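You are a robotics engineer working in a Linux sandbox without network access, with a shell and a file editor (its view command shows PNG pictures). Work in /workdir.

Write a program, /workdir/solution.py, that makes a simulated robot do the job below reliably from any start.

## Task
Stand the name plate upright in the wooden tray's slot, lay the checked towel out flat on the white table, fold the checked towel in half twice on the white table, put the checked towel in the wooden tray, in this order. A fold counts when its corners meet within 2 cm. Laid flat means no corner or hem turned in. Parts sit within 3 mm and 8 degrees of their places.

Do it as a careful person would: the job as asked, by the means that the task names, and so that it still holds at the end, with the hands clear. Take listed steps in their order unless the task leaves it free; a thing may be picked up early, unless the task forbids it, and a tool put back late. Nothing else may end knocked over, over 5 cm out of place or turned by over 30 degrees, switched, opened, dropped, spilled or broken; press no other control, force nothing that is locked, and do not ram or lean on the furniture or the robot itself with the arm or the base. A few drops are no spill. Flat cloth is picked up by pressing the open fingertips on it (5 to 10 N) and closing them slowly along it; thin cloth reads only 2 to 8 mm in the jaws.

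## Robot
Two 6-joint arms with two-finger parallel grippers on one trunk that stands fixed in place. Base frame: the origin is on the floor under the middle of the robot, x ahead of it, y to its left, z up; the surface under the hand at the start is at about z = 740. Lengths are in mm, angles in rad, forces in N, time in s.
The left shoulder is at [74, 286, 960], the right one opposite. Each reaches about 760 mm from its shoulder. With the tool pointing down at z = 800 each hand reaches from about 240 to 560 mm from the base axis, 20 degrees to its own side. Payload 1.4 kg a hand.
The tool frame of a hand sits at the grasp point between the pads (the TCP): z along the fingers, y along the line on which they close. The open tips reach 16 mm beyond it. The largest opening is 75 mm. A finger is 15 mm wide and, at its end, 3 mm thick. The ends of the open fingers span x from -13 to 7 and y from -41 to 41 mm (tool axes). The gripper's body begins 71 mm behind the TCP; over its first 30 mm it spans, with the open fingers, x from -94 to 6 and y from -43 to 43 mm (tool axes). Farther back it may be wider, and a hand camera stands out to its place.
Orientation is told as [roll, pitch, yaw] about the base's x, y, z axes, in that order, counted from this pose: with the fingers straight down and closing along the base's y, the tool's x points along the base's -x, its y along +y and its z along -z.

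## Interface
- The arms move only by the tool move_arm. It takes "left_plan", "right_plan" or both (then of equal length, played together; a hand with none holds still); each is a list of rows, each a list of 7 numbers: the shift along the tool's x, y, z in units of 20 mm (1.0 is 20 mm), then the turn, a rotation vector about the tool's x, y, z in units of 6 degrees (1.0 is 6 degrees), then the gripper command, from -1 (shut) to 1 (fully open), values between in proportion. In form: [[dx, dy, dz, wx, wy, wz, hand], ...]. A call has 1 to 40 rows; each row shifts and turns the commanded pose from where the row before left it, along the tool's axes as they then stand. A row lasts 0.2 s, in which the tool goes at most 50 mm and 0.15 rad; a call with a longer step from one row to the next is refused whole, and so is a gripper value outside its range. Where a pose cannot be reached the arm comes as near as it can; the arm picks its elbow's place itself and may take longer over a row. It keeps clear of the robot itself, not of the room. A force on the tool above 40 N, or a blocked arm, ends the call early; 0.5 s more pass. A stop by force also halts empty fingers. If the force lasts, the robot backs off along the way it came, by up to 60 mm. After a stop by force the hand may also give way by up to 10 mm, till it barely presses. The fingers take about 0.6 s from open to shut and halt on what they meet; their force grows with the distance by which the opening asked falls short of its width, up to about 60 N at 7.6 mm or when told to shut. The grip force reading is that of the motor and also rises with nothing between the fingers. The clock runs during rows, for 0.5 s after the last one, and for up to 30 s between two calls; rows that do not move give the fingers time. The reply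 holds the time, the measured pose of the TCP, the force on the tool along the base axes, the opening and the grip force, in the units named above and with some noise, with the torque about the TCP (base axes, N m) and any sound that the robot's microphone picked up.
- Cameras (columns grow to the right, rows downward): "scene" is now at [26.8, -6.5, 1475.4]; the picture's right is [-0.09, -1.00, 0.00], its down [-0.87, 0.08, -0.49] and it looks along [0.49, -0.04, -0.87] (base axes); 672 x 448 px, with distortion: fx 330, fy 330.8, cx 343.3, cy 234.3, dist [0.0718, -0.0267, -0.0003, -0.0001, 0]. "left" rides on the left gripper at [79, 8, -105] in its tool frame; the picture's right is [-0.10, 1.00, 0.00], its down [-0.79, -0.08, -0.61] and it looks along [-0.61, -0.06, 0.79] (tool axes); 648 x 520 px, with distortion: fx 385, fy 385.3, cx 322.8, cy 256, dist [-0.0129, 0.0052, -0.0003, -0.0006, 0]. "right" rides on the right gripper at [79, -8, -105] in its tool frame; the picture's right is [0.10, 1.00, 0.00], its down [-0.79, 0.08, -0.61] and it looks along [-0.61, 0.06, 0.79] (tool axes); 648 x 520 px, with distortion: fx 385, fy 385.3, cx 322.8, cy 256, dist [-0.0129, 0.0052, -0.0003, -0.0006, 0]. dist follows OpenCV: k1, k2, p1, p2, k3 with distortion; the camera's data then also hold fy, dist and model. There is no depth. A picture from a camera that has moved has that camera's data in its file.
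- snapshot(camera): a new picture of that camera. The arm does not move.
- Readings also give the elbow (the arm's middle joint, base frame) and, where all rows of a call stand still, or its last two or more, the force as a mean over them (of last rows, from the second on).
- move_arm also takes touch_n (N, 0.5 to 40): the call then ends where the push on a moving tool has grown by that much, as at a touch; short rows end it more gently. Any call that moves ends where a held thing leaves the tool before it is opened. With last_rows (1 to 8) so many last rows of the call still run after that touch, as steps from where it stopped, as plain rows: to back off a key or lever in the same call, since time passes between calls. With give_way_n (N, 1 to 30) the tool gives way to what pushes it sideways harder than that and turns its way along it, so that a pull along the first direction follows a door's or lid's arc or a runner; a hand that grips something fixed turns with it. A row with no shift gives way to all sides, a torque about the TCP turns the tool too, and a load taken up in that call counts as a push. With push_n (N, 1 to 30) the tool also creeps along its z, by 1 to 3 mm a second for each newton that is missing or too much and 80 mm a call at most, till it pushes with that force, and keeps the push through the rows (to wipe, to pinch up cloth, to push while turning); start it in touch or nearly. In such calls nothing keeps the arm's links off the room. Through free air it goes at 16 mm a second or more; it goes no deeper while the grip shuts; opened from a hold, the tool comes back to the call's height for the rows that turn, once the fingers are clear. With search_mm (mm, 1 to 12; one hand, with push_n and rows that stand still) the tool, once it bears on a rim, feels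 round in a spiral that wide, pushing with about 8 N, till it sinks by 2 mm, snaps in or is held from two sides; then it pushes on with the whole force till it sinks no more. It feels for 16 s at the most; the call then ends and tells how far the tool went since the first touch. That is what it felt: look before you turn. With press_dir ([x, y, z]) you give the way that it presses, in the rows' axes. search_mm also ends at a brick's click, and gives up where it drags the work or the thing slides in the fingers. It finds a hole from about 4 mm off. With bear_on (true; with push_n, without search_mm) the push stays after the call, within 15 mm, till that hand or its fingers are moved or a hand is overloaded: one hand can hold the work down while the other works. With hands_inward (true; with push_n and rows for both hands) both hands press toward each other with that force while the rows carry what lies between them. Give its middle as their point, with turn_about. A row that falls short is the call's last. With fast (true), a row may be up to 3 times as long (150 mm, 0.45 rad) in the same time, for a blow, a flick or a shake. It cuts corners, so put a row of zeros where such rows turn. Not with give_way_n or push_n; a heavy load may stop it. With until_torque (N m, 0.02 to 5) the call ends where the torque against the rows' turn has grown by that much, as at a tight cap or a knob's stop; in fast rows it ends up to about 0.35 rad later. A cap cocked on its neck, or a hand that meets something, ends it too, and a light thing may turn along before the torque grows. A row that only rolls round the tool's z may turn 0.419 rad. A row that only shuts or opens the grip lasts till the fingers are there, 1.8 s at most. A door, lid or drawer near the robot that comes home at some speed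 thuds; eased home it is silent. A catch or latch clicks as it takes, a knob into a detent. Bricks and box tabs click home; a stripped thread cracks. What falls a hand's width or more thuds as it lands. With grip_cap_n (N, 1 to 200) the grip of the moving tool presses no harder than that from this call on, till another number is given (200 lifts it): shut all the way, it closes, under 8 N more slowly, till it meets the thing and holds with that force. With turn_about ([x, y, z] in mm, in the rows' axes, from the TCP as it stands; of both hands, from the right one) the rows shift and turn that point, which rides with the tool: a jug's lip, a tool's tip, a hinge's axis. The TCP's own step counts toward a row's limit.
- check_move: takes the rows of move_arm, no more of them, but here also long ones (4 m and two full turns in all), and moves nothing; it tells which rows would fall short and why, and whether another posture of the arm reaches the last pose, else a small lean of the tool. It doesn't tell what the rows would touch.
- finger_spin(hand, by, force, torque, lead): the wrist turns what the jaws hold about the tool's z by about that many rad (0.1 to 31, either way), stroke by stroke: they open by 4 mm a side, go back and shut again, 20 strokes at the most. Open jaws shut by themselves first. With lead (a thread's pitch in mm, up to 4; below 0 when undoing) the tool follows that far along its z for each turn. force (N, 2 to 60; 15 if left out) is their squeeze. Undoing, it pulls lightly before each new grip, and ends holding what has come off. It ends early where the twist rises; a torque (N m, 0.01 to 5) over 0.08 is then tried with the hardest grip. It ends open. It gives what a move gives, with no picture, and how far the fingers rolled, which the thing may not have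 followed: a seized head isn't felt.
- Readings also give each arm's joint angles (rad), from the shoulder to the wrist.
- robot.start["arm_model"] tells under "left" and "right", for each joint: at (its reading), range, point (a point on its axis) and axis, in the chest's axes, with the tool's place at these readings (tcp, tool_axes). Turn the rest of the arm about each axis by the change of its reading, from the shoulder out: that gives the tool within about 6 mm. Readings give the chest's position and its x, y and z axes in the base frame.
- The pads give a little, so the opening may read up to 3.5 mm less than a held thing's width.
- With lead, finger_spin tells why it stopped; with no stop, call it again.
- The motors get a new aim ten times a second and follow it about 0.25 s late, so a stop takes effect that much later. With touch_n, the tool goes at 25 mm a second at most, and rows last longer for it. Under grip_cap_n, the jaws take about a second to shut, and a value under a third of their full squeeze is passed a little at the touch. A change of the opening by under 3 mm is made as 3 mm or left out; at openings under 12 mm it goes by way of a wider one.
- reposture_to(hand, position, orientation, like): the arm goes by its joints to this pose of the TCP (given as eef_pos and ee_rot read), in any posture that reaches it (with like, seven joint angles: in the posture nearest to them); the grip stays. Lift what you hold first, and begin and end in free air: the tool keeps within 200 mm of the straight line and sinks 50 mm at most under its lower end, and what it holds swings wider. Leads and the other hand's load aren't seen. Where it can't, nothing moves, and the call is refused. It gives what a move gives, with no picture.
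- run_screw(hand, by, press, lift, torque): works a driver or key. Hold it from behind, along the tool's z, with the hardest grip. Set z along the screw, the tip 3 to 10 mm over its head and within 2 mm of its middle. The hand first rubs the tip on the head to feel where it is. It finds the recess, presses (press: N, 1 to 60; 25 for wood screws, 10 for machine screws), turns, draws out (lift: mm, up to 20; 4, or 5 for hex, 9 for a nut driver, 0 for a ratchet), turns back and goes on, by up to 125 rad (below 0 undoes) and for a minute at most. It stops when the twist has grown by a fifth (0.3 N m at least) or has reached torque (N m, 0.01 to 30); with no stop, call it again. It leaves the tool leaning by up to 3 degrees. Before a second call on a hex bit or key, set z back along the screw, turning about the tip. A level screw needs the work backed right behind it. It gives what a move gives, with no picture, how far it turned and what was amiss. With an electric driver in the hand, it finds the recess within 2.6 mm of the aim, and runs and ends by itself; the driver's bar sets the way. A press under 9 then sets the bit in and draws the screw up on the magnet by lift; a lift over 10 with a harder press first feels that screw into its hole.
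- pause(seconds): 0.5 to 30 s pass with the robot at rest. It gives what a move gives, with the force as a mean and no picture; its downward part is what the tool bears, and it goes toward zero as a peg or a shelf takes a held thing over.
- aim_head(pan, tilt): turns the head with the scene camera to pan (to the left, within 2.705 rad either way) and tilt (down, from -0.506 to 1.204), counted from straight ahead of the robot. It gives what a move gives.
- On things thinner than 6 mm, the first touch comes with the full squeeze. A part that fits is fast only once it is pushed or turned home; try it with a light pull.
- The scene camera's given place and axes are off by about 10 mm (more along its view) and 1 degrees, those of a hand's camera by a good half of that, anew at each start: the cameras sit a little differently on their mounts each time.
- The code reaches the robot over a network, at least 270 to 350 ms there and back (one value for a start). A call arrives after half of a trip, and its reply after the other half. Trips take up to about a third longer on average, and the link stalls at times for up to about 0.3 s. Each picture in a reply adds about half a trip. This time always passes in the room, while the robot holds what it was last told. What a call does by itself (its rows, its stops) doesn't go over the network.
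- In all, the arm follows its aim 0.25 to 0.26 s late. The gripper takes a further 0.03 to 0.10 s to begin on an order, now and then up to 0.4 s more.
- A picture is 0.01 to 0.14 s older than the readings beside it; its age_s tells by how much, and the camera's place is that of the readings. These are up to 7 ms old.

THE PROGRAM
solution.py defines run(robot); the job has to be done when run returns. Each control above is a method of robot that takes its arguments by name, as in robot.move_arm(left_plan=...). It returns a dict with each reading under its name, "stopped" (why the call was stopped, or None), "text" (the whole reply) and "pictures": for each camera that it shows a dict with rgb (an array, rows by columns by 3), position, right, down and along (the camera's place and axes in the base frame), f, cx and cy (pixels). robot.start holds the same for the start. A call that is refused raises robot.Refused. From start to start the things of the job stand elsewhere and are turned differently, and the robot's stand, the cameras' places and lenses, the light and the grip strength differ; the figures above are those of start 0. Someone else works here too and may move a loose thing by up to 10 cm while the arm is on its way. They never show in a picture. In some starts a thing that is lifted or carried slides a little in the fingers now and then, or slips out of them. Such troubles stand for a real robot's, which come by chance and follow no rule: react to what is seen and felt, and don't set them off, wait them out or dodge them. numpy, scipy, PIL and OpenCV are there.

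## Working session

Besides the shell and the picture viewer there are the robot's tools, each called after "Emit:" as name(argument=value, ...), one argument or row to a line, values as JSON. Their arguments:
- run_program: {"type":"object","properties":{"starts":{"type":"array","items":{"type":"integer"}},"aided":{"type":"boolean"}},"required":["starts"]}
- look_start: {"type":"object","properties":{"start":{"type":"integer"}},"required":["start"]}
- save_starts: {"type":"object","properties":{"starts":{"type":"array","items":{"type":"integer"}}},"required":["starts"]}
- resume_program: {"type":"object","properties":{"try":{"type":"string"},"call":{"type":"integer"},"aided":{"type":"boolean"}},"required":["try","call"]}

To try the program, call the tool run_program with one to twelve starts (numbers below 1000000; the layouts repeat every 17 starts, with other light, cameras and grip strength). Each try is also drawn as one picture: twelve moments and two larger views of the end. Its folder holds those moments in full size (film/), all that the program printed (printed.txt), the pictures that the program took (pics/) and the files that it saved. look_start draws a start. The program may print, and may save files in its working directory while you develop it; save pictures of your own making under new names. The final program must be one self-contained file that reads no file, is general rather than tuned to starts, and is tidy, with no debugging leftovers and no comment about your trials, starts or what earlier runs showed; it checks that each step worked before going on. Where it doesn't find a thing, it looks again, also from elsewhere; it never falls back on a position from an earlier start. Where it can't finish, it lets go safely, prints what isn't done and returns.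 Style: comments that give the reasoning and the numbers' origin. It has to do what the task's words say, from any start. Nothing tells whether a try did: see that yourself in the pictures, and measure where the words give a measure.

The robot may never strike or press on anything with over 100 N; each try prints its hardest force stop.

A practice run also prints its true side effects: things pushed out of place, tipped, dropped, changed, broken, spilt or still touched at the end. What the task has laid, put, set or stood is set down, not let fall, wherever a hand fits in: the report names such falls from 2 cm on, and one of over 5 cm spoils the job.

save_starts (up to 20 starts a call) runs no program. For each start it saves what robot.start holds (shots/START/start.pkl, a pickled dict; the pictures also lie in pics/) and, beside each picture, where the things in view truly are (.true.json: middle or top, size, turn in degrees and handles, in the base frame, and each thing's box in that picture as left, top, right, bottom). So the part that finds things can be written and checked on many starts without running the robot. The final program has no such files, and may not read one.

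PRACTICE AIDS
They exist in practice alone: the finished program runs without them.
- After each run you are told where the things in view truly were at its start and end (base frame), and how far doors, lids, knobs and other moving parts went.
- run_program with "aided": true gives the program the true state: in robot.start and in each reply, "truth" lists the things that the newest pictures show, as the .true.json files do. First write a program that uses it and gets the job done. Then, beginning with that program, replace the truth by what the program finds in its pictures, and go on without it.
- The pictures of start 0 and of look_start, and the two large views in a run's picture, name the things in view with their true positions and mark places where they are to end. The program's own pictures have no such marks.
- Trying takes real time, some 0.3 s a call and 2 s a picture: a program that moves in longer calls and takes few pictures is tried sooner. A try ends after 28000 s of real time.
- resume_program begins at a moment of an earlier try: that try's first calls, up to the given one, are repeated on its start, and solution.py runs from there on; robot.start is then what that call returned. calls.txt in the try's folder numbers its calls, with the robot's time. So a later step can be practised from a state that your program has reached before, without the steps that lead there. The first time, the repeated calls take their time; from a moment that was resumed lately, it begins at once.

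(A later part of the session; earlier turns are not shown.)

```bash
cd /workdir && cat src/k_cloth.py && cat src/dev.py | head -220 && cat tools/f.sh && cat exp_cloth.py
```

```text
# ---------------------------------------------------------------- handling cloth

PINCH_MM = 44.0          # narrower jaws raise too low a pleat to hold
HEM_GRIP = vec(14, 32)   # from the side and from the held hem: the sides then hang straight
LOW_Z = TABLE_Z + 15     # fingertips at the end of a lay-down
STRIP_Z = TABLE_Z + 45   # down to here the strip of cloth beyond the fingers hangs free
WIDE_SPAN = 260.0        # two grippers that face each other need this much

# Where to pinch, the heading along which the jaws are to close, and the heading toward the towel's middle.
Spot = namedtuple("Spot", "point closing inward")


class Lost(Exception):
    """The towel isn't in the hand, or not where it was seen: look again."""


class OutOfReach(Lost):
    """No pose of the hand gets to that spot."""


def both(angle):
    """A direction for the left hand and its mirror image for the right one."""
    return {hand: SIDE[hand] * np.radians(angle) for hand in HANDS}


def yaw_of(R):
    return heading(R[:, 1]) - np.pi / 2


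def shifted(spot, shift):
    return spot._replace(point=spot.point + shift)


def by_hand(spots):
    return dict(zip(HANDS, sorted(spots, key=lambda spot: -spot.point[1])))


def line_spots(sheet, v, inset):
    """The two grips on the line that lies v mm from the hem 0-1; their jaws close across it, toward a larger v."""
    frames = sheet.frames(vec((inset, v), (TOWEL[0] - inset, v)))
    return by_hand(Spot(frame[:2], frame[2] + np.pi / 2, frame[2] + turn) for frame, turn in zip(frames, (0, np.pi)))


def glide(start, end, high, low):
    """The way of a lay-down. It sinks at 45 degrees and then levels out, so that the hand outruns the cloth it pays out."""
    return [np.r_[start + s * (end - start), low + (high - low) * (1 - s) ** 1.4] for s in np.linspace(0, 1, 8)]


class ClothHands:
    """Pinches, stretches and lays down. The towel is stiff and keeps its creases. So the jaws close along
    its threads (a slanting crease turns a corner in), each hand turns with the cloth it holds, and cloth is
    always laid down trailing, which draws it flat."""

    def __init__(self, station):
        self.station, self.body = station, station.body
        self.holds = {}       # for each hand that holds cloth: the heading toward the towel's middle, counted from its yaw
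        for arm in self.body.arm.values():
            arm.floor = self.floor

    def floor(self, points):
        """The height of the table, the tray, the name plate or the robot's stand, with some room round them."""
        stand = (points[..., 0] < 170) & (np.abs(points[..., 1]) < 420)
        points = into(self.station.tray, points)
        tray, plate = (np.abs(points) < TRAY_HALF + 25).all(-1), (np.abs(points - (BOX_X, 0)) < (55, 75)).all(-1)
        return np.select([stand, plate, tray], [895, RIM_Z + 35, RIM_Z], TABLE_Z)

    def look(self):
        return self.station.look_at_table(self.holds)

    def room(self, half=TOWEL[0] / 2 + 40, wish=0.0):
        """The table's near and far x, and the y nearest to wish that has that much free table on both sides."""
        (near, right), (far, left) = self.station.table
        rim = out_of(self.station.tray, TRAY_HALF * SQUARE)[:, 1]
        right, left = (right, rim.min()) if self.station.near == "left" else (rim.max(), left)
        spare = min(half, (left - right) / 2)
        return near, far, float(np.clip(wish, right + spare, left - spare))

    def nearer_hand(self, point):
        return "left" if point[1] > 0 else "right"

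    def azimuth(self, hand, point):
        return heading(point - self.body.arm[hand].base[:2])

    def pinch_pose(self, hand, spot, slew=20):
        """Of the two yaws that close the jaws that way, the one whose camera looks at the cloth, if the arm allows."""
        low, high = self.station.table
        wish = heading(along(spot.inward) + 0.3 * along(self.azimuth(hand, spot.point) - SIDE[hand] * 0.5))
        yaw = wish + wrap(spot.closing + np.pi / 2 - wish, np.pi)
        if ((spot.point > low + 20) & (spot.point < high - 60)).all():
            for turn, off in ((0, 10), (np.pi, 10), (0, slew), (np.pi, slew)):
                pose = self.body.arm[hand].reach(at_height(spot.point, TABLE_Z), yaw + turn, 0.0, True, off)
                if pose is not None:
                    return pose
        raise OutOfReach("%s %s" % (hand, spot.point))

    def within_reach(self, spots):
        try:
            return all([self.pinch_pose(hand, spot) for hand, spot in spots.items()])
        except OutOfReach:
            return False

    def hover(self, poses, height, grip):
        self.body.move({h: (p + height * UP, R) for h, (p, R) in poses.items()}, by_joints=True, grip=grip)
        self.body.settle(poses)

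    def peer(self, spots, height):
        """Each hand's own view of its spot from that height; backing off keeps the spot between the fingers."""
        poses = {}
        for hand, spot in spots.items():
            p, R = self.pinch_pose(hand, spot, 60)
            p, arm = p + height * UP, self.body.arm[hand]
            back = p - 0.6 * (height - 30) * along(yaw_of(R))
            poses[hand] = (back, R) if arm.fits(back, R, 0.05) else (p, R) if arm.fits(p, R, 0.03) else (
                arm.reach(at_height(spot.point, TABLE_Z + height), yaw_of(R)))
            if poses[hand] is None:
                raise OutOfReach
        self.hover(poses, 0, 1.0)
        return {hand: Top(self.body.look(hand), self.station.table, self.station.tray) for hand in spots}

    def match(self, spots, top):
        """The scene camera is off by up to 20 mm, half the pattern's period. So each hand looks for the
        towel's outline from high up, and then for the checks round its spot. Returns the shifts and the close views."""
        shifts = dict.fromkeys(spots, vec(0, 0))
        for height, radius, reach in ((150, 240, 36), (30, 70, 14)):
            views = self.peer({h: shifted(spot, shifts[h]) for h, spot in spots.items()}, height)
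            for hand, close in views.items():
                shifts[hand], likeness = top.offset(close, spots[hand].point, shifts[hand], radius, reach)
                if likeness < 0.76:
                    raise Lost
        return shifts, views

    def take(self, spots, top):
        shifts = self.match(spots, top)[0]
        self.pinch({hand: shifted(spot, shifts[hand]) for hand, spot in spots.items()})

    def pressed(self, hand, p, R, less=0.0):
        """The aim that presses the fingertips down at that pose. The arm is the softer the farther it reaches. Fingertips
        that lie beyond the wrist would skid outward as it gives way, by about a fifth of that overhang."""
        arm = self.body.arm[hand]
        out = (p - arm.base) * (1, 1, 0)
        overhang = (p + TIP * R[:, 2] - arm.points(arm.joints(p, R))[2]) @ unit(out)
        return p - (PRESS - less + 0.06 * max(norm(out) - 420, -60)) * UP - 0.2 * max(overhang, 0) * unit(out), R

    def level(self, hands):
        """Half a degree of roll puts all the load on one fingertip, which then only drags the cloth. The
        torque (0.15 N m or more) tells which one, so each hand rolls till it turns round."""
        body, sides = self.body, dict.fromkeys(hands, 0)
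        for _ in range(5):
            goals = {}
            for hand, before in list(sides.items()):
                p, R = body.aim(hand)
                axis = unit(np.cross(UP, R[:, 1]))
                torque = axis @ body.now[hand + "_moment"]
                print("   level", hand[0], "%.2f" % torque)
                sides[hand] = side = np.sign(torque) * (abs(torque) > 0.08)
                if side:
                    axes = rot(np.radians(0.45 if side == -before else 0.9) * side * axis) @ R
                    goals[hand] = p + TIP * (R - axes)[:, 2], axes
                if side in (0, -before):
                    del sides[hand]
            if goals:
                body.move(goals, rest=int(bool(sides)))
            if not sides:
                return

    def press(self, poses, tolerance, more=0.0):
        """Presses the open fingertips down at these poses. The joints' friction sets them off by some mm;
        if that is too much along the line on which they close, they try once more."""
        body, misses = self.body, dict.fromkeys(poses, 0.0)
        for _ in range(2):
            aims = {h: (p - misses[h] * R[:, 1], R) for h, (p, R) in poses.items()}
            body.move({h: [(p + 12 * UP, R), (p + 3 * UP, R), self.pressed(h, p, R, -more)] for h, (p, R) in aims.items()}, step=10, rest=1)
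            misses = {h: (body.pose(h)[0] - p) @ unit(R[:, 1] * (1, 1, 0)) for h, (p, R) in poses.items()}
            print("   miss", np.array(list(misses.values())))
            if max(map(abs, misses.values())) < tolerance:
                break
        self.level(poses)

    def pinch(self, spots, tolerance=8):
        """Presses the open fingertips on the cloth and closes them along it."""
        body = self.body
        poses = {hand: self.pinch_pose(hand, spot, 30) for hand, spot in spots.items()}
        self.hover(poses, np.clip(min(body.tip(hand)[2] for hand in spots) - TABLE_Z - 8, 22, 55), opening(PINCH_MM))
        self.press(poses, tolerance)
        felt = {h: (np.degrees(body.pose(h)[1][2, 1]), body.pose(h)[1][:, 0] @ body.now[h + "_moment"], body.tip(h)[2] - TABLE_Z, body.now[h + "_wrist_force"][2]) for h in poses}
        if body.jaws(poses, -1.0, rows=5):
            body.jaws(poses, -1.0, rows=2)          # a pleat that gives way can end the call early
        body.move({h: (p + 16 * UP, R) for h, (p, R) in poses.items()}, step=14)
        for hand, (p, R) in poses.items():
            dev_pinch(body, hand, poses[hand], felt[hand])
            if body.width(hand) > 0.5:
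                self.holds[hand] = spots[hand].inward - yaw_of(R)
        if any(hand not in self.holds for hand in spots):
            raise Lost

    def inward(self, hand):
        return yaw_of(self.body.aim(hand)[1]) + self.holds[hand]

    def carry(self, ways, step=30):
        """ways: for each hand a list of places for its fingertips, each with the heading that its cloth is to have there."""
        goals = {}
        for hand, way in ways.items():
            goals[hand] = [self.body.arm[hand].hold(tip, inward - self.holds[hand], *swing) for tip, inward, *swing in way]
            if any(pose is None for pose in goals[hand]):
                raise Lost("no hold %s %s" % (hand, way))
        stopped = self.body.move(goals, step=step, by_joints=True)
        if stopped: print("STOP", stopped[:70], {h: self.body.tip(h).round() for h in ways})
        if stopped or any(self.body.width(hand) < 0.3 for hand in ways):
            raise Lost

    def carry_pair(self, way, span, inward, swing=0.0):
        """The fingers swing away from the robot by that angle along the way."""
        self.carry({h: [(middle + vec(0, SIDE[h] * span / 2, 0), inward[h], share * swing)
                        for middle, share in zip(way, np.linspace(0, 1, len(way)))] for h in HANDS}, 25)

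    def stretch(self, middle, most, inward):
        """Lifts the towel, turns it square to the robot and moves the hands apart till it holds them back; returns that span."""
        body, ways = self.body, {}
        left, right = (body.tip(hand) for hand in HANDS)
        span, turn = min(max(norm(left - right) - 15, WIDE_SPAN), most - 8), heading(left - right) - np.pi / 2
        for hand in HANDS:
            ways[hand] = [(s * middle + (1 - s) * (left + right) / 2 + SIDE[hand] * span / 2 * along(np.pi / 2 + share * turn),
                           self.inward(hand) if share == 1 else inward[hand] + share * turn) for s, share in ((0.25, 1), (0.65, 0.5), (1, 0))]
        self.carry(ways)
        while True:
            lag = sum(SIDE[h] * (body.aim(h)[0] - body.pose(h)[0])[1] for h in HANDS)
            if lag > 12 or span >= most:
                print("  span %.0f lag %.0f" % (span, lag))
                return span - np.clip(lag - 6, 0, 20)
            span = min(span + 22, most)
            self.carry_pair([middle], span, inward)

    def release(self, slides):
        """The fingertips open while they press on the table: that spreads the pleat again. Sliding
        meanwhile, they spread it to that side only."""
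        body, lands, strokes, ups = self.body, {}, {}, {}
        for hand, slide in slides.items():
            p, R = body.aim(hand)
            p, R = body.arm[hand].reach(at_height(p + TIP * R[:, 2] + slide, TABLE_Z), yaw_of(R), 0.0, True, 40) or (p + slide, R)
            del self.holds[hand]
            down = self.pressed(hand, p, R, 6)[0]
            lands[hand], ups[hand] = [(p - slide + 8 * UP, R), (down - slide, R)], (p + 60 * UP, R)
            strokes[hand] = [(down - max(1 - s, 0) * slide, R, opening(min(s + 0.2, 1) * (PINCH_MM + 8)))
                             for s in np.linspace(0, 1.2, 7)]
        body.move(lands, step=9)
        body.play(strokes)
        body.move(ups, step=15)

    def let_go(self, hands):
        self.release(dict.fromkeys(hands, np.zeros(3)))

    def put_down(self):
        """Lowers whatever the hands still hold to the table and lets go; empty hands rise clear of it."""
        body = self.body
        self.holds = {hand: hold for hand, hold in self.holds.items() if body.width(hand) > 0.3}
        tips = {hand: body.tip(hand) for hand in self.holds}
        if any(tip[2] > STRIP_Z + 15 for tip in tips.values()):
            near, _, y = self.room()
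            shift = vec(max(near + 140, 400), y, 0) - np.mean(list(tips.values()), 0)
            for hand, tip in tips.items():
                tips[hand] = [body.arm[hand].hold(at_height(tip + shift, z), yaw_of(body.aim(hand)[1]))
                              for z in (max(tip[2], 1000), STRIP_Z)]
            body.move({hand: way for hand, way in tips.items() if all(way)}, step=25, by_joints=True)
        if self.holds:
            self.let_go(list(self.holds))
        low = {hand: body.pose(hand) for hand in HANDS if body.tip(hand)[2] < STRIP_Z}
        if low:
            self.hover(low, 50, 1.0)

    def lay_doubled(self, hanging, span, way, end, aside=0.0):
        """Both hands lift the towel by the line they hold and lay it down, going away from the robot (way = 1) or toward it,
        with that line at x = end. The part that leads ends underneath. The hems first brush along the table, which sweeps them back."""
        y, run = self.room(wish=aside)[2], vec(way, 0)
        span = self.stretch(vec(450, y, TABLE_Z + hanging + 25), span, both(-90))
        start = vec(end, y) - (hanging + 20) * run
        brush = at_height(np.clip(start - V.get('brush', 120) * run, (240, -np.inf), (self.room()[1] - 60, np.inf)), TABLE_Z + hanging - 10)
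        if way > 0:
            self.carry_pair([brush + 25 * UP, brush] + glide(start, vec(end, y), TABLE_Z + hanging - 45, TABLE_Z + V.get('low', 60)), span, both(-90))
            return self.topple(vec(1, 0, 0))
        self.carry_pair([brush + 25 * UP, brush], span, both(-90))
        self.carry_pair(glide(start, vec(end, y), TABLE_Z + hanging - 45, TABLE_Z + 6), span, both(-90), np.radians(V.get('swing', 50)))
        self.slip_off(vec(-1, 0, 0))

    def slip_off(self, out):
        """Lets go with the fingers lying along the cloth: the upper one lifts, and the lower one draws out from under it."""
        body = self.body
        poses = {hand: body.aim(hand) for hand in self.holds}
        print("   slip", [(body.tip(h), np.degrees(np.arccos(-R[2, 2])).round()) for h, (p, R) in poses.items()])
        body.play({h: [(p + width / 2 * R[:, 1] * np.sign(R[2, 1]) + back * out + 0.2 * back * UP, R, opening(width + 3))
                       for width, back in ((6, 0), (12, 0), (12, 0), (12, 8), (12, 16), (12, 24), (12, 34))] for h, (p, R) in poses.items()})
        self.holds.clear()
        body.move({h: (body.aim(h)[0] + 80 * UP, R) for h, (_, R) in poses.items()}, step=20)

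    def topple(self, out):
        """Lets go just above the table and tips the pleat outward. Pressed down upright, its foot would take a second crease."""
        body = self.body
        poses = {hand: body.aim(hand) for hand in self.holds}
        print("   topple", [(body.tip(h), np.degrees(np.arccos(-R[2, 2])).round()) for h, (p, R) in poses.items()])
        body.play({h: [(p + (width / 2 + push) * out, R, opening(width + 3))
                       for width, push in ((8, 0), (16, 0), (24, 4), (32, 10), (32, 16), (32, 22))] for h, (p, R) in poses.items()})
        self.holds.clear()
        body.move({h: (body.aim(h)[0] + 60 * UP, R) for h, (_, R) in poses.items()}, step=20)


# ---- development aids
import time as _time, pickle as _pickle
np.set_printoptions(precision=1, suppress=True, linewidth=220)
rad = np.radians
import builtins as _b
say = _b.print
if __name__ == '<run_path>':
    def print(*a, **k):
        with open('log.txt', 'a') as f: _b.print(*a, **k, file=f)


class Spy:
    def __init__(self, robot, verbose=True):
        self._r = robot; self.start = robot.start; self.Refused = robot.Refused; self.n = 0; self.truth = robot.start.get('truth'); self.v = verbose
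        self.log = []
        self.last = robot.start

    def __getattr__(self, name):
        f = getattr(self._r, name)
        def call(**k):
            t0 = _time.time()
            r = f(**k); self.n += 1
            if r.get('truth'): self.truth = r['truth']
            if 'left_eef_pos' in r: self.last = r
            if name != 'snapshot' and r.get('stopped') and 'touch_n' not in k and not self.v: print('#%d STOPPED %s' % (self.n, r['stopped'][:100]), [np.round(r[h + '_wrist_force']) for h in HANDS])
            if V.get('trace') and name == 'move_arm' and self.thing('checked towel'):
                print('#%d' % self.n, ' '.join('%d,%d,%d' % (c[0], c[1], c[2] - 741) for c in self.thing('checked towel')['own_corners']), '|', ' '.join('%d,%d,%d w%.1f' % (*r[h + '_eef_pos'], r[h + '_grip_width']) for h in HANDS))
            if name == 'snapshot':
                rec = dict(pic=r['pictures'][k['camera']], truth=r.get('truth'), cam=k['camera'], state={a: b for a, b in self.last.items() if a not in ('pictures', 'text', 'truth', 'arm_model')})
                rec['pic'] = dict(rec['pic']); rec['png'] = cv2.imencode('.png', rec['pic'].pop('rgb')[:, :, ::-1])[1].tobytes()
                _pickle.dump(rec, open('s%03d_%s.pkl' % (self.n, k['camera']), 'wb'))
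                if self.v: print('#%d snap %s' % (self.n, k['camera']))
            elif name == 'move_arm' and self.v:
                s = ''
                for h in HANDS:
                    if h + '_plan' in k:
                        s += ' %s n%d p%s r%s F%s w%.1f g%.0f' % (h[0], len(k[h + '_plan']), np.array(r[h + '_eef_pos']), np.degrees(r[h + '_ee_rot']), np.array(r[h + '_wrist_force']), r[h + '_grip_width'], r[h + '_grip_force'])
                extra = [l for l in r['text'].split('\n') if not l.startswith(('stopped', 'time', 'left_', 'right_', 'left joints', 'right joints', 'chest', 'head'))]
                print('#%d t%.1f%s %s %s real %.1f' % (self.n, r['time'], s, (r['stopped'] or '')[:90], extra or '', _time.time() - t0))
            return r
        return call

    def thing(self, name):
        for t in self.truth or []:
            if t['name'] == name: return t


def dev_pinch(body, h, pose, felt=(0, 0, 0, 0)):
    t = body.robot.thing('checked towel'); p = pose[0] + TIP * pose[1][:, 2]
    d = np.linalg.norm(np.array(t['own_corners'])[:, :2] - p[:2], axis=1) if t else np.zeros(1)
    print('#%d %s %d,%d y%d w%.1f c%d d%.0f r%.1f M%.2f z%.0f F%.0f' % (body.robot.n, h[0], p[0], p[1], np.degrees(wrap(heading(pose[1][:, 1]) - np.pi / 2)), body.width(h), d.argmin(), d.min(), *felt))


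def dev_state(body, sheets):
    t = body.robot.thing('checked towel'); s = sheets[0] if sheets else None
    print('#%d t%.0f open %s' % (body.robot.n, body.now['time'], t and '%s(%s)' % (t['lies_open'], ','.join('%d' % (c[2] - 741) for c in t['own_corners']))), [len(x.members) for x in sheets[:3]],
          s and '%s faults %d slack %.0f' % (' '.join('%.2f' % c.flaw for c in s.corners), s.faults().sum(), s.slack()))
    if body.now['time'] > LIMIT: raise Trouble('time')


def dev_fold(body, frame, seen, sheet):
    t = body.robot.thing('checked towel'); c = np.array(t['own_corners']) if t else np.zeros((4, 3))
    print('#%d t%.0f FOLD' % (body.robot.n, body.now['time']), frame[:2].round(), np.degrees(frame[2]).round(), seen.round(), sheet and len(sheet.members), 'true',
          ' '.join('%d,%d,%d' % (*into(frame, q), q[2] - 741) for q in c), 'z', t and [int(q[2] - 741) for q in t['corners']], t and int(t['top_z'] - 741), 'gaps', [int(norm(c[a] - c[b])) for a, b in ((0, 1), (2, 3), (0, 3), (1, 2), (0, 2), (1, 3))])


LIMIT = 1e9


def resumed(robot, cal):
    r = Spy(robot, False); s = Station.__new__(Station); b = s.body = Body.__new__(Body); s.robot = b.robot = r
    b.now = r.pause(seconds=0.5); A = np.array
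    b.arm = {h: Arm(ARM_MODEL[h], A(b.now["chest position"], float)) for h in HANDS}
    for h in HANDS: b.arm[h].error = A(cal['error'][h])
    b.grip = {h: 1.0 if b.width(h) > 60 else opening(b.width(h)) if b.width(h) > 8 else -1.0 for h in HANDS}
    b.told = {h: b.reading(h) for h in HANDS}
    b.mount = {c: A(m) for c, m in cal['mount'].items()}; b.seat = {h: (A(p), A(R)) for h, (p, R) in cal['seat'].items()}
    s.tray, s.table, s.near = A(cal['tray']), tuple(A(cal['table'])), 'right'
    save_cal(s)
    return r, s


def save_cal(s):
    _pickle.dump((s.tray, s.body.mount, {h: s.body.arm[h].error for h in HANDS}, s.table), open('cal.pkl', 'wb'))


def blame(e):
    import traceback
    print(type(e).__name__, ' '.join('%s:%d' % (x.name, x.lineno) for x in traceback.extract_tb(e.__traceback__)[1:]), e)


ARM_MODEL = {'left': {'at': [0.77405, 0.30491, 0.0, 1.56032, 1.27357, 1.57446, 0.77004], 'range': [[-2.58309, 3.01942], [-1.53589, 2.05949], [0.0, 0.0], [0.03491, 3.05433], [-1.53589, 1.53589], [0.03491, 3.10669], [-2.05949, 2.05949]], 'point': [[60.0, 300.0, -40.9], [74.3, 286.0, 0.0], [74.3, 286.0, 0.0], [131.0, 230.6, 251.8], [311.1, 54.5, 238.1], [339.5, 26.8, 164.2], [311.4, 54.4, 128.8]], 'axis': [[0.0, 0.0, -1.0], [0.6991, 0.715, 0.0], [0.0, 0.0, 0.0], [0.6991, 0.715, 0.0], [0.6991, 0.715, 0.0], [0.715, -0.6991, 0.0028], [-0.0046, -0.0007, 1.0]], 'slides': [False, False, False, False, False, False, False], 'tcp': [268.0, 54.7, -2.4], 'tool_axes': [[-1.0, 0.004, -0.0046], [0.004, 1.0, 0.0007], [0.0046, 0.0007, -1.0]]}, 'right': {'at': [0.46565, 0.14364, 0.0, 1.60727, 1.38876, 1.56661, 0.46408], 'range': [[-2.58309, 3.01942], [-1.53589, 2.05949], [0.0, 0.0], [0.03491, 3.05433], [-1.53589, 1.53589], [0.03491, 3.10669], [-2.05949, 2.05949]], 'point': [[60.0, -300.0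, -40.9], [77.9, -291.0, 0.0], [77.9, -291.0, 0.0], [111.6, -274.0, 261.3], [336.6, -161.0, 276.4], [372.0, -143.2, 202.5], [336.7, -160.8, 167.1]], 'axis': [[0.0, 0.0, 1.0], [-0.4491, 0.8935, 0.0], [0.0, 0.0, 0.0], [-0.4491, 0.8935, 0.0], [-0.4491, 0.8935, 0.0], [-0.8935, -0.4491, -0.0021], [0.0, 0.0046, -1.0]], 'slides': [False, False, False, False, False, False, False], 'tcp': [292.7, -160.2, 36.1], 'tool_axes': [[-1.0, -0.0016, 0.0], [-0.0016, 1.0, 0.0046], [0.0, 0.0046, -1.0]]}}


V = {}


def dev_look(body, frame):
    body.look('scene'); dev_fold(body, frame, vec(0, 0), None)
#!/bin/bash
cd /workdir; (cat tmp/cal$1.py; echo "V=dict($2)"; cat tmp/e${3:-F}.py) > exp.py; tools/build.sh; python -c "import solution"
def run(robot):
    r=Spy(robot,False); s=Station(r); s.survey(); s.feel_table(); save_cal(s); f=Folding(s)
    try: f.run(); say('done',s.body.now['time'])
    except Exception as e: blame(e); say('not done', repr(e)); f.put_down()
LIMIT=520
```

```bash
cd /workdir && cat src/l_flat.py && cat tmp/eF.py
```

```text
# ---------------------------------------------------------------- step 2: laying the towel flat

HEM_SPAN = WIDE_SPAN + 30        # with room to open the jaws


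def corner_spot(frame, toward):
    """The grip at a corner, for the one of its two hems that runs more nearly toward that heading."""
    axis = int(np.sin(toward - frame[2] - np.pi / 4) > 0)
    return Spot(out_of(frame, np.roll(HEM_GRIP, axis)), frame[2] + np.pi / 2 * (1 - axis), frame[2] + np.pi / 4)


def clean_corners(sheets):
    return [corner.frame for sheet in sheets for corner in sheet.corners if corner.flaw < CLEAN]


def hem_spots(sheet, k, insets):
    """The two grips on the hem that starts at corner k, and how far apart they are on the cloth.
    A flap that is turned in may reach 30 mm farther than it shows."""
    first, last = HEM_GRIP[0] + insets + 30 * (insets > 0)
    span = TOWEL[k % 2] - first - last
    frames = sheet.frames(out_of(CORNERS[k], vec((first, HEM_GRIP[1]), (first + span, HEM_GRIP[1])))) + (0, 0, CORNERS[k][2])
    return [Spot(frame[:2], frame[2] + np.pi / 2, frame[2] + turn) for frame, turn in zip(frames, (np.pi / 4, 3 * np.pi / 4))], span


class Flattening(ClothHands):
    """Looks, does what helps most, and looks again."""

    def run(self):
        self.before, self.stalls, fetched = np.inf, 0, False       # before: the faults before the last pass
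        self.cornered = set()                                      # the hands whose last grip was on a true corner
        for _ in range(30):
            top = self.look()
            sheets = top.sheets()
            dev_state(self.body, sheets)
            try:
                if not top.cloth.any():
                    raise Lost
                if sheets and self.stalls < 2 and (result := self.improve(sheets, fetched)):
                    if result == "flat":
                        return sheets[0]
                else:
                    self.before, self.stalls = np.inf, 0
                    self.open_up(top, sheets, fetched)
                fetched = False
            except OutOfReach as lost:
                blame(lost)
                self.put_down()
                self.stalls += fetched
                fetched = True
                self.fetch(self.look())
            except Lost as lost:
                blame(lost)
                self.put_down()
                self.stalls += 1
        raise Trouble("the towel does not lie flat")

    def improve(self, sheets, fetched):
        """One step with a towel that shows some of a hem: returns "flat", "tried", or None if there is too little."""
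        sheet, near = sheets[0], self.room()[0]
        faults, before, self.before = sheet.faults().sum(), self.before, np.inf
        flawed = {k for k in range(4) if sheet.corners[k].flaw > CLEAN}
        if faults <= 6:
            for k in sorted(flawed | {sheet.white_corner(), (sheet.white_corner() + 2) % 4}):
                state = self.brush(sheet, k)
                if state != "open":
                    self.turn_over(sheet, k - k % 2) if state == "tucked" else self.hem_pass(sheet, k - k % 2, vec(0, 0))
                    return "tried"
            if faults <= 1 + len(flawed) and sheet.slack() < 12:
                if min(corner.frame[0] for corner in sheet.corners) < near:
                    raise OutOfReach
                return "flat"
        options = []
        for part in sheets[:2]:
            for k in (0, 2):
                insets = part.insets(k)
                spots, span = hem_spots(part, k, insets)
                run = spots[1].point - spots[0].point
                if min(span, norm(run)) >= HEM_SPAN and abs(run[0]) < 1.4 * abs(run[1]):
                    reached = self.within_reach(by_hand(spots))
                    if reached or not fetched:
                        options.append((span + 50 * reached - 0.1 * spots[0].point[0], part, k, insets))
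        if not options:
            return None
        _, part, k, insets = max(options, key=lambda option: option[0])
        print("  hem", k, insets)
        stalled = faults > 0.75 * before
        if stalled and part is sheet and not insets.any():
            self.turn_over(sheet, 2 - k)
        else:
            self.stalls = self.stalls + 1 if stalled else self.stalls * (before == np.inf)
            self.hem_pass(part, k, insets)
            self.before = faults
        return "tried"

    def fetch(self, top):
        """Drags the towel within better reach, or back from over the table's edge. Fingertips that only press leave no crease."""
        if not top.cloth.any():
            return
        points, (near, _, y) = top.inner(1), self.room()
        middle, front = points.mean(0), points[:, 0].min()
        shift = vec(near + 35 - front if front < near + 8 else max(415 - middle[0], max(near - 30, 245) - front), y - middle[1])
        shift[1] *= min(1, 40 / abs(shift[1] + 1e-9)) if top.share() < 0.45 and abs(shift[1]) < 330 else 1
        print("  fetch", shift)
        point = points[np.linalg.norm(points - middle - 50 * unit(shift), axis=1).argmin()]
        hand = self.nearer_hand(point + shift / 2)
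        try:
            poses = [self.pinch_pose(hand, Spot(place, self.azimuth(hand, point) + np.pi / 2, self.azimuth(hand, point)), 60)
                     for place in (point, point + shift)]
        except OutOfReach:
            return
        self.hover({hand: poses[0]}, 60, opening(60))
        self.body.move({hand: [self.pressed(hand, *pose, 6) for pose in poses] + [(poses[1][0] + 60 * UP, poses[1][1])]}, step=12)

    def inspect(self, hand, top, point, inward):
        """Looks closely at an end of the towel. Returns the frame of an open corner there, the close view, and the
        shift from the scene view to it; frame and shift are None where they don't show."""
        close = self.peer({hand: Spot(point, self.azimuth(hand, point) + np.pi / 2, inward)}, 70)[hand]
        frames = [frame for frame in clean_corners(close.sheets()) if norm(out_of(frame, (28, 28)) - point) < 60]
        shift, likeness = top.offset(close, point, vec(0, 0), 70, 18)
        return min(frames, key=lambda frame: norm(frame[:2] - point), default=None), close, shift if likeness > 0.6 else None

    def take_end(self, hand, top, ends):
        """Pinches the first of these ends that proves to be an open corner, or else the first within reach."""
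        plain = None
        for end in ends:
            point = top.within(end, 40)
            inward = heading(point - end)
            try:
                frame, close, shift = self.inspect(hand, top, point, inward)
            except OutOfReach:
                continue
            if frame is not None:       # the hem whose grip turns the wrist least
                ahead = self.azimuth(hand, point) - SIDE[hand] * 0.3
                print("  corner")
                self.cornered.add(hand)
                return self.pinch({hand: corner_spot(frame, ahead if np.cos(ahead - frame[2] - np.pi / 4) > 0 else ahead + np.pi)})
            if plain is None and shift is not None:
                plain = Spot(point + shift, inward + wrap(close.grain(point + shift) - inward, np.pi / 2), inward)
        if plain is None:
            raise OutOfReach
        if not self.within_reach({hand: plain}):
            plain = plain._replace(closing=plain.closing + np.pi / 2)
        self.cornered.discard(hand)
        self.pinch({hand: plain})

    def open_up(self, top, sheets, fetched):
        """From a heap to a roughly spread towel. It hangs from one corner and is laid down toward that
        hand's side; the other hand takes the end that trails, which is a corner or near one."""
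        hand, other = OTHER[self.station.near], self.station.near
        middle, side = top.inner(1).mean(0), SIDE[hand]
        if middle[0] > 475 and not fetched:
            raise OutOfReach
        corners = sorted((frame[:2] for frame in clean_corners(sheets)), key=lambda tip: -side * tip[1])
        self.take_end(hand, top, (corners + top.ends(lambda points: np.linalg.norm(points - middle, axis=1), 3))[:4])
        x = max(self.room()[0] + 130, 400)
        way = glide(vec(x, -side * 40), vec(x, side * 460), TABLE_Z + 515, LOW_Z)[:5]
        self.carry({hand: [(at_height(self.body.tip(hand), 900), self.inward(hand))] +
                    [(tip, -side * np.pi / 2) for tip in [way[0] + 15 * UP] + way[1:]]})
        for last in (False, True):
            top = self.look()
            dev_state(self.body, top.sheets())
            try:
                if not top.cloth.any():
                    raise Lost
                self.take_end(other, top, top.ends(lambda points: -side * points[:, 1], 1))
                break
            except Lost:
                if last:
                    raise
                self.hover({other: self.body.pose(other)}, 50, 1.0)
        self.spread()
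        for _ in range(3):
            if not self.swap():
                break
            self.spread()
        self.let_go(list(self.holds))

    def spread(self):
        """Stretches what the two hands hold and lays it down so that the free side, which comes out best, is the near one."""
        near, _, y = self.room(norm(TOWEL) / 2 + 15)
        span, end = self.stretch(vec(430, y, 1060), 500, both(-90)), max(near + 330, 565)
        self.carry_pair(glide(vec(end - 335, y), vec(end, y), 1050, TABLE_Z + 35), span, both(-90))

    def swap(self):
        """The spread towel shows further corners. One hand takes such a corner instead of what it holds, if that
        brings the two nearer to holding the ends of a long hem. Returns whether one did."""
        top, options = self.look(), []
        sheets = top.sheets()
        dev_state(self.body, sheets)
        for frame in clean_corners(sheets):
            for hand in HANDS:
                kept = self.body.tip(OTHER[hand])
                off, run = sorted(into(frame, kept))
                on_hem = -70 < off < 110
                # Seen from a corner, the next one is 290 mm off along a short hem and 400 along a long one.
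                long = run > (340 if OTHER[hand] in self.cornered else 260)
                spot = corner_spot(frame, heading(kept[:2] - frame[:2]))
                if ((long if on_hem else hand not in self.cornered and run > 220) and SIDE[hand] * (frame[1] - kept[1]) > 60
                        and self.within_reach({hand: spot})):
                    options.append(((hand not in self.cornered, on_hem * run), hand, frame))
        if not options:
            return False
        _, hand, seen = max(options, key=lambda option: option[0])
        print("  swap", hand, _, self.cornered)
        self.let_go([hand])
        frame, _, shift = self.inspect(hand, top, out_of(seen, (28, 28)), seen[2] + np.pi / 4)
        if frame is None and shift is None:
            return False
        frame = seen + np.r_[shift, 0] if frame is None else frame
        self.pinch({hand: corner_spot(frame, heading(self.body.tip(OTHER[hand])[:2] - frame[:2]))})
        self.cornered.add(hand)
        return True

    def hem_pass(self, sheet, k, insets):
        """Lifts the towel by a long hem, so that whatever is turned in can fall open, and lays it down with the
        same face up: going away from the robot (way = 1) if that is the far hem."""
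        spots, span = hem_spots(sheet, k, insets)
        hands = by_hand(spots)
        self.take(hands, sheet.top)
        near, far, y = self.room()
        way = 1 if hands["left"] is spots[1] else -1
        inward, y = both(-90 - 45 * way), y + way * (insets[0] - insets[1]) / 2
        high = TABLE_Z + 17 + min(np.hypot(TOWEL[1] - HEM_GRIP[1], insets.max()), 380)
        span = self.stretch(vec(450, y, high + 15), span + 12, inward)
        end = max(near + 275, 525) if way > 0 else max(near + 80, 325)
        start = end - 330 if way > 0 else min(far - 60, 700)
        self.carry_pair(glide(vec(start, y), vec(end, y), high, STRIP_Z), span, inward)
        self.set_down(vec(way, 0, 0))

    def set_down(self, out):
        """Lets go of a hem. The strip beyond the fingers hangs along them, so they swing
        outward first: it then lands pointing outward instead of being tucked under."""
        body, goals = self.body, {}
        for hand in self.holds:
            p, R = body.aim(hand)
            tips = p + TIP * R[:, 2], at_height(p + TIP * R[:, 2] + 13 * out, LOW_Z)
            for tilt in np.radians((35, 25, 15)):
                axes = rot(tilt * np.cross(out, UP)) @ tool_down(yaw_of(R))
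                poses = [(tip - TIP * axes[:, 2], axes) for tip in tips]
                if hand not in goals and all(body.arm[hand].fits(*pose) for pose in poses):
                    goals[hand] = poses
        if goals:
            body.move(goals, step=20, by_joints=True)
        self.release(dict.fromkeys(HANDS, 32 * out))

    def brush(self, sheet, k):
        """Looks closely at corner k. A small flap is too light to fall open, so the shut fingers stroke it
        outward and press it down. Returns "open", "brushed" or, if that didn't help, "tucked" (under)."""
        frame, body = sheet.corners[k].frame, self.body
        inward = frame[2] + np.pi / 4
        spot = Spot(out_of(frame, (16, 16)), inward, inward)
        hand = self.nearer_hand(spot.point - sheet.place(TOWEL / 2))
        shifts, views = self.match({hand: spot}, sheet.top)
        before = sheet.tip_ink(k, views[hand], shifts[hand])
        if before > 0.45:
            return "open"
        p, R = self.pinch_pose(hand, shifted(spot, shifts[hand] - 10 * along(inward)[:2]), 60)
        inside = p + 65 * along(inward)
        body.move({hand: (inside + 45 * UP, R)}, grip=-1.0, rest=1)
        body.move({hand: [(inside + 5 * UP, R), (p + 5 * UP, R), (p - 10 * UP, R), (p + 30 * UP, R)]}, step=9)
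        close = self.peer({hand: shifted(spot, shifts[hand])}, 30)[hand]
        after = sheet.tip_ink(k, close, sheet.top.offset(close, spot.point, shifts[hand], 70, 14)[0])
        return "tucked" if after < min(before + 0.15, 0.35) else "brushed"

    def turn_over(self, sheet, hem):
        """What is tucked under stays so however the towel is laid down. A fold off the middle brings the
        underside of that hem into the open, 100 mm wide; a pass from there leaves the towel turned over."""
        near = self.room()[0]
        way = 1 if sheet.place(vec(TOWEL[0] / 2, hem * TOWEL[1] / 2))[0] > sheet.place(TOWEL / 2)[0] else -1
        print("  turn over", hem, way)
        self.take(line_spots(sheet, TOWEL[1] / 2 + 50 * (1 - hem), HEM_GRIP[0]), sheet.top)
        self.lay_doubled(TOWEL[1] / 2 + 50, TOWEL[0] - 16, way, max(near + 225, 510) if way > 0 else max(near + 50, 310))
        top = self.look()
        reds = top.reds()
        sheets = top.sheets(reds[way * reds[:, 0] < (way * reds[:, 0]).min() + 70]) if len(reds) else []
        dev_state(self.body, sheets)
        if not sheets:
            raise Lost
        sheet = sheets[0]
        hem = min((0, 2), key=lambda k: np.abs(sheet.on_cloth[:, 1] - k * TOWEL[1] / 2).mean())
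        insets = sheet.insets(hem)
        for k in range(2):
            if insets[k] <= 3 * CHECK and (sheet.corners[hem + k].flaw > CLEAN or hem + k == sheet.white_corner()):
                self.brush(sheet, hem + k)
                insets[k] = 0
        if hem_spots(sheet, hem, insets)[1] >= HEM_SPAN:
            self.hem_pass(sheet, hem, insets)
def run(robot):
    r,s=resumed(robot,CAL); f=Folding(s); b=s.body
    try: f.run(V.get('a',0),rad(V.get('toward',0)),V.get('way',1),V.get('z',3))
    except Exception as e: blame(e); say('not done', repr(e))
    say(V,''.join(l for l in open('log.txt') if 'offset' not in l and 'level' not in l)[-5500:])
```

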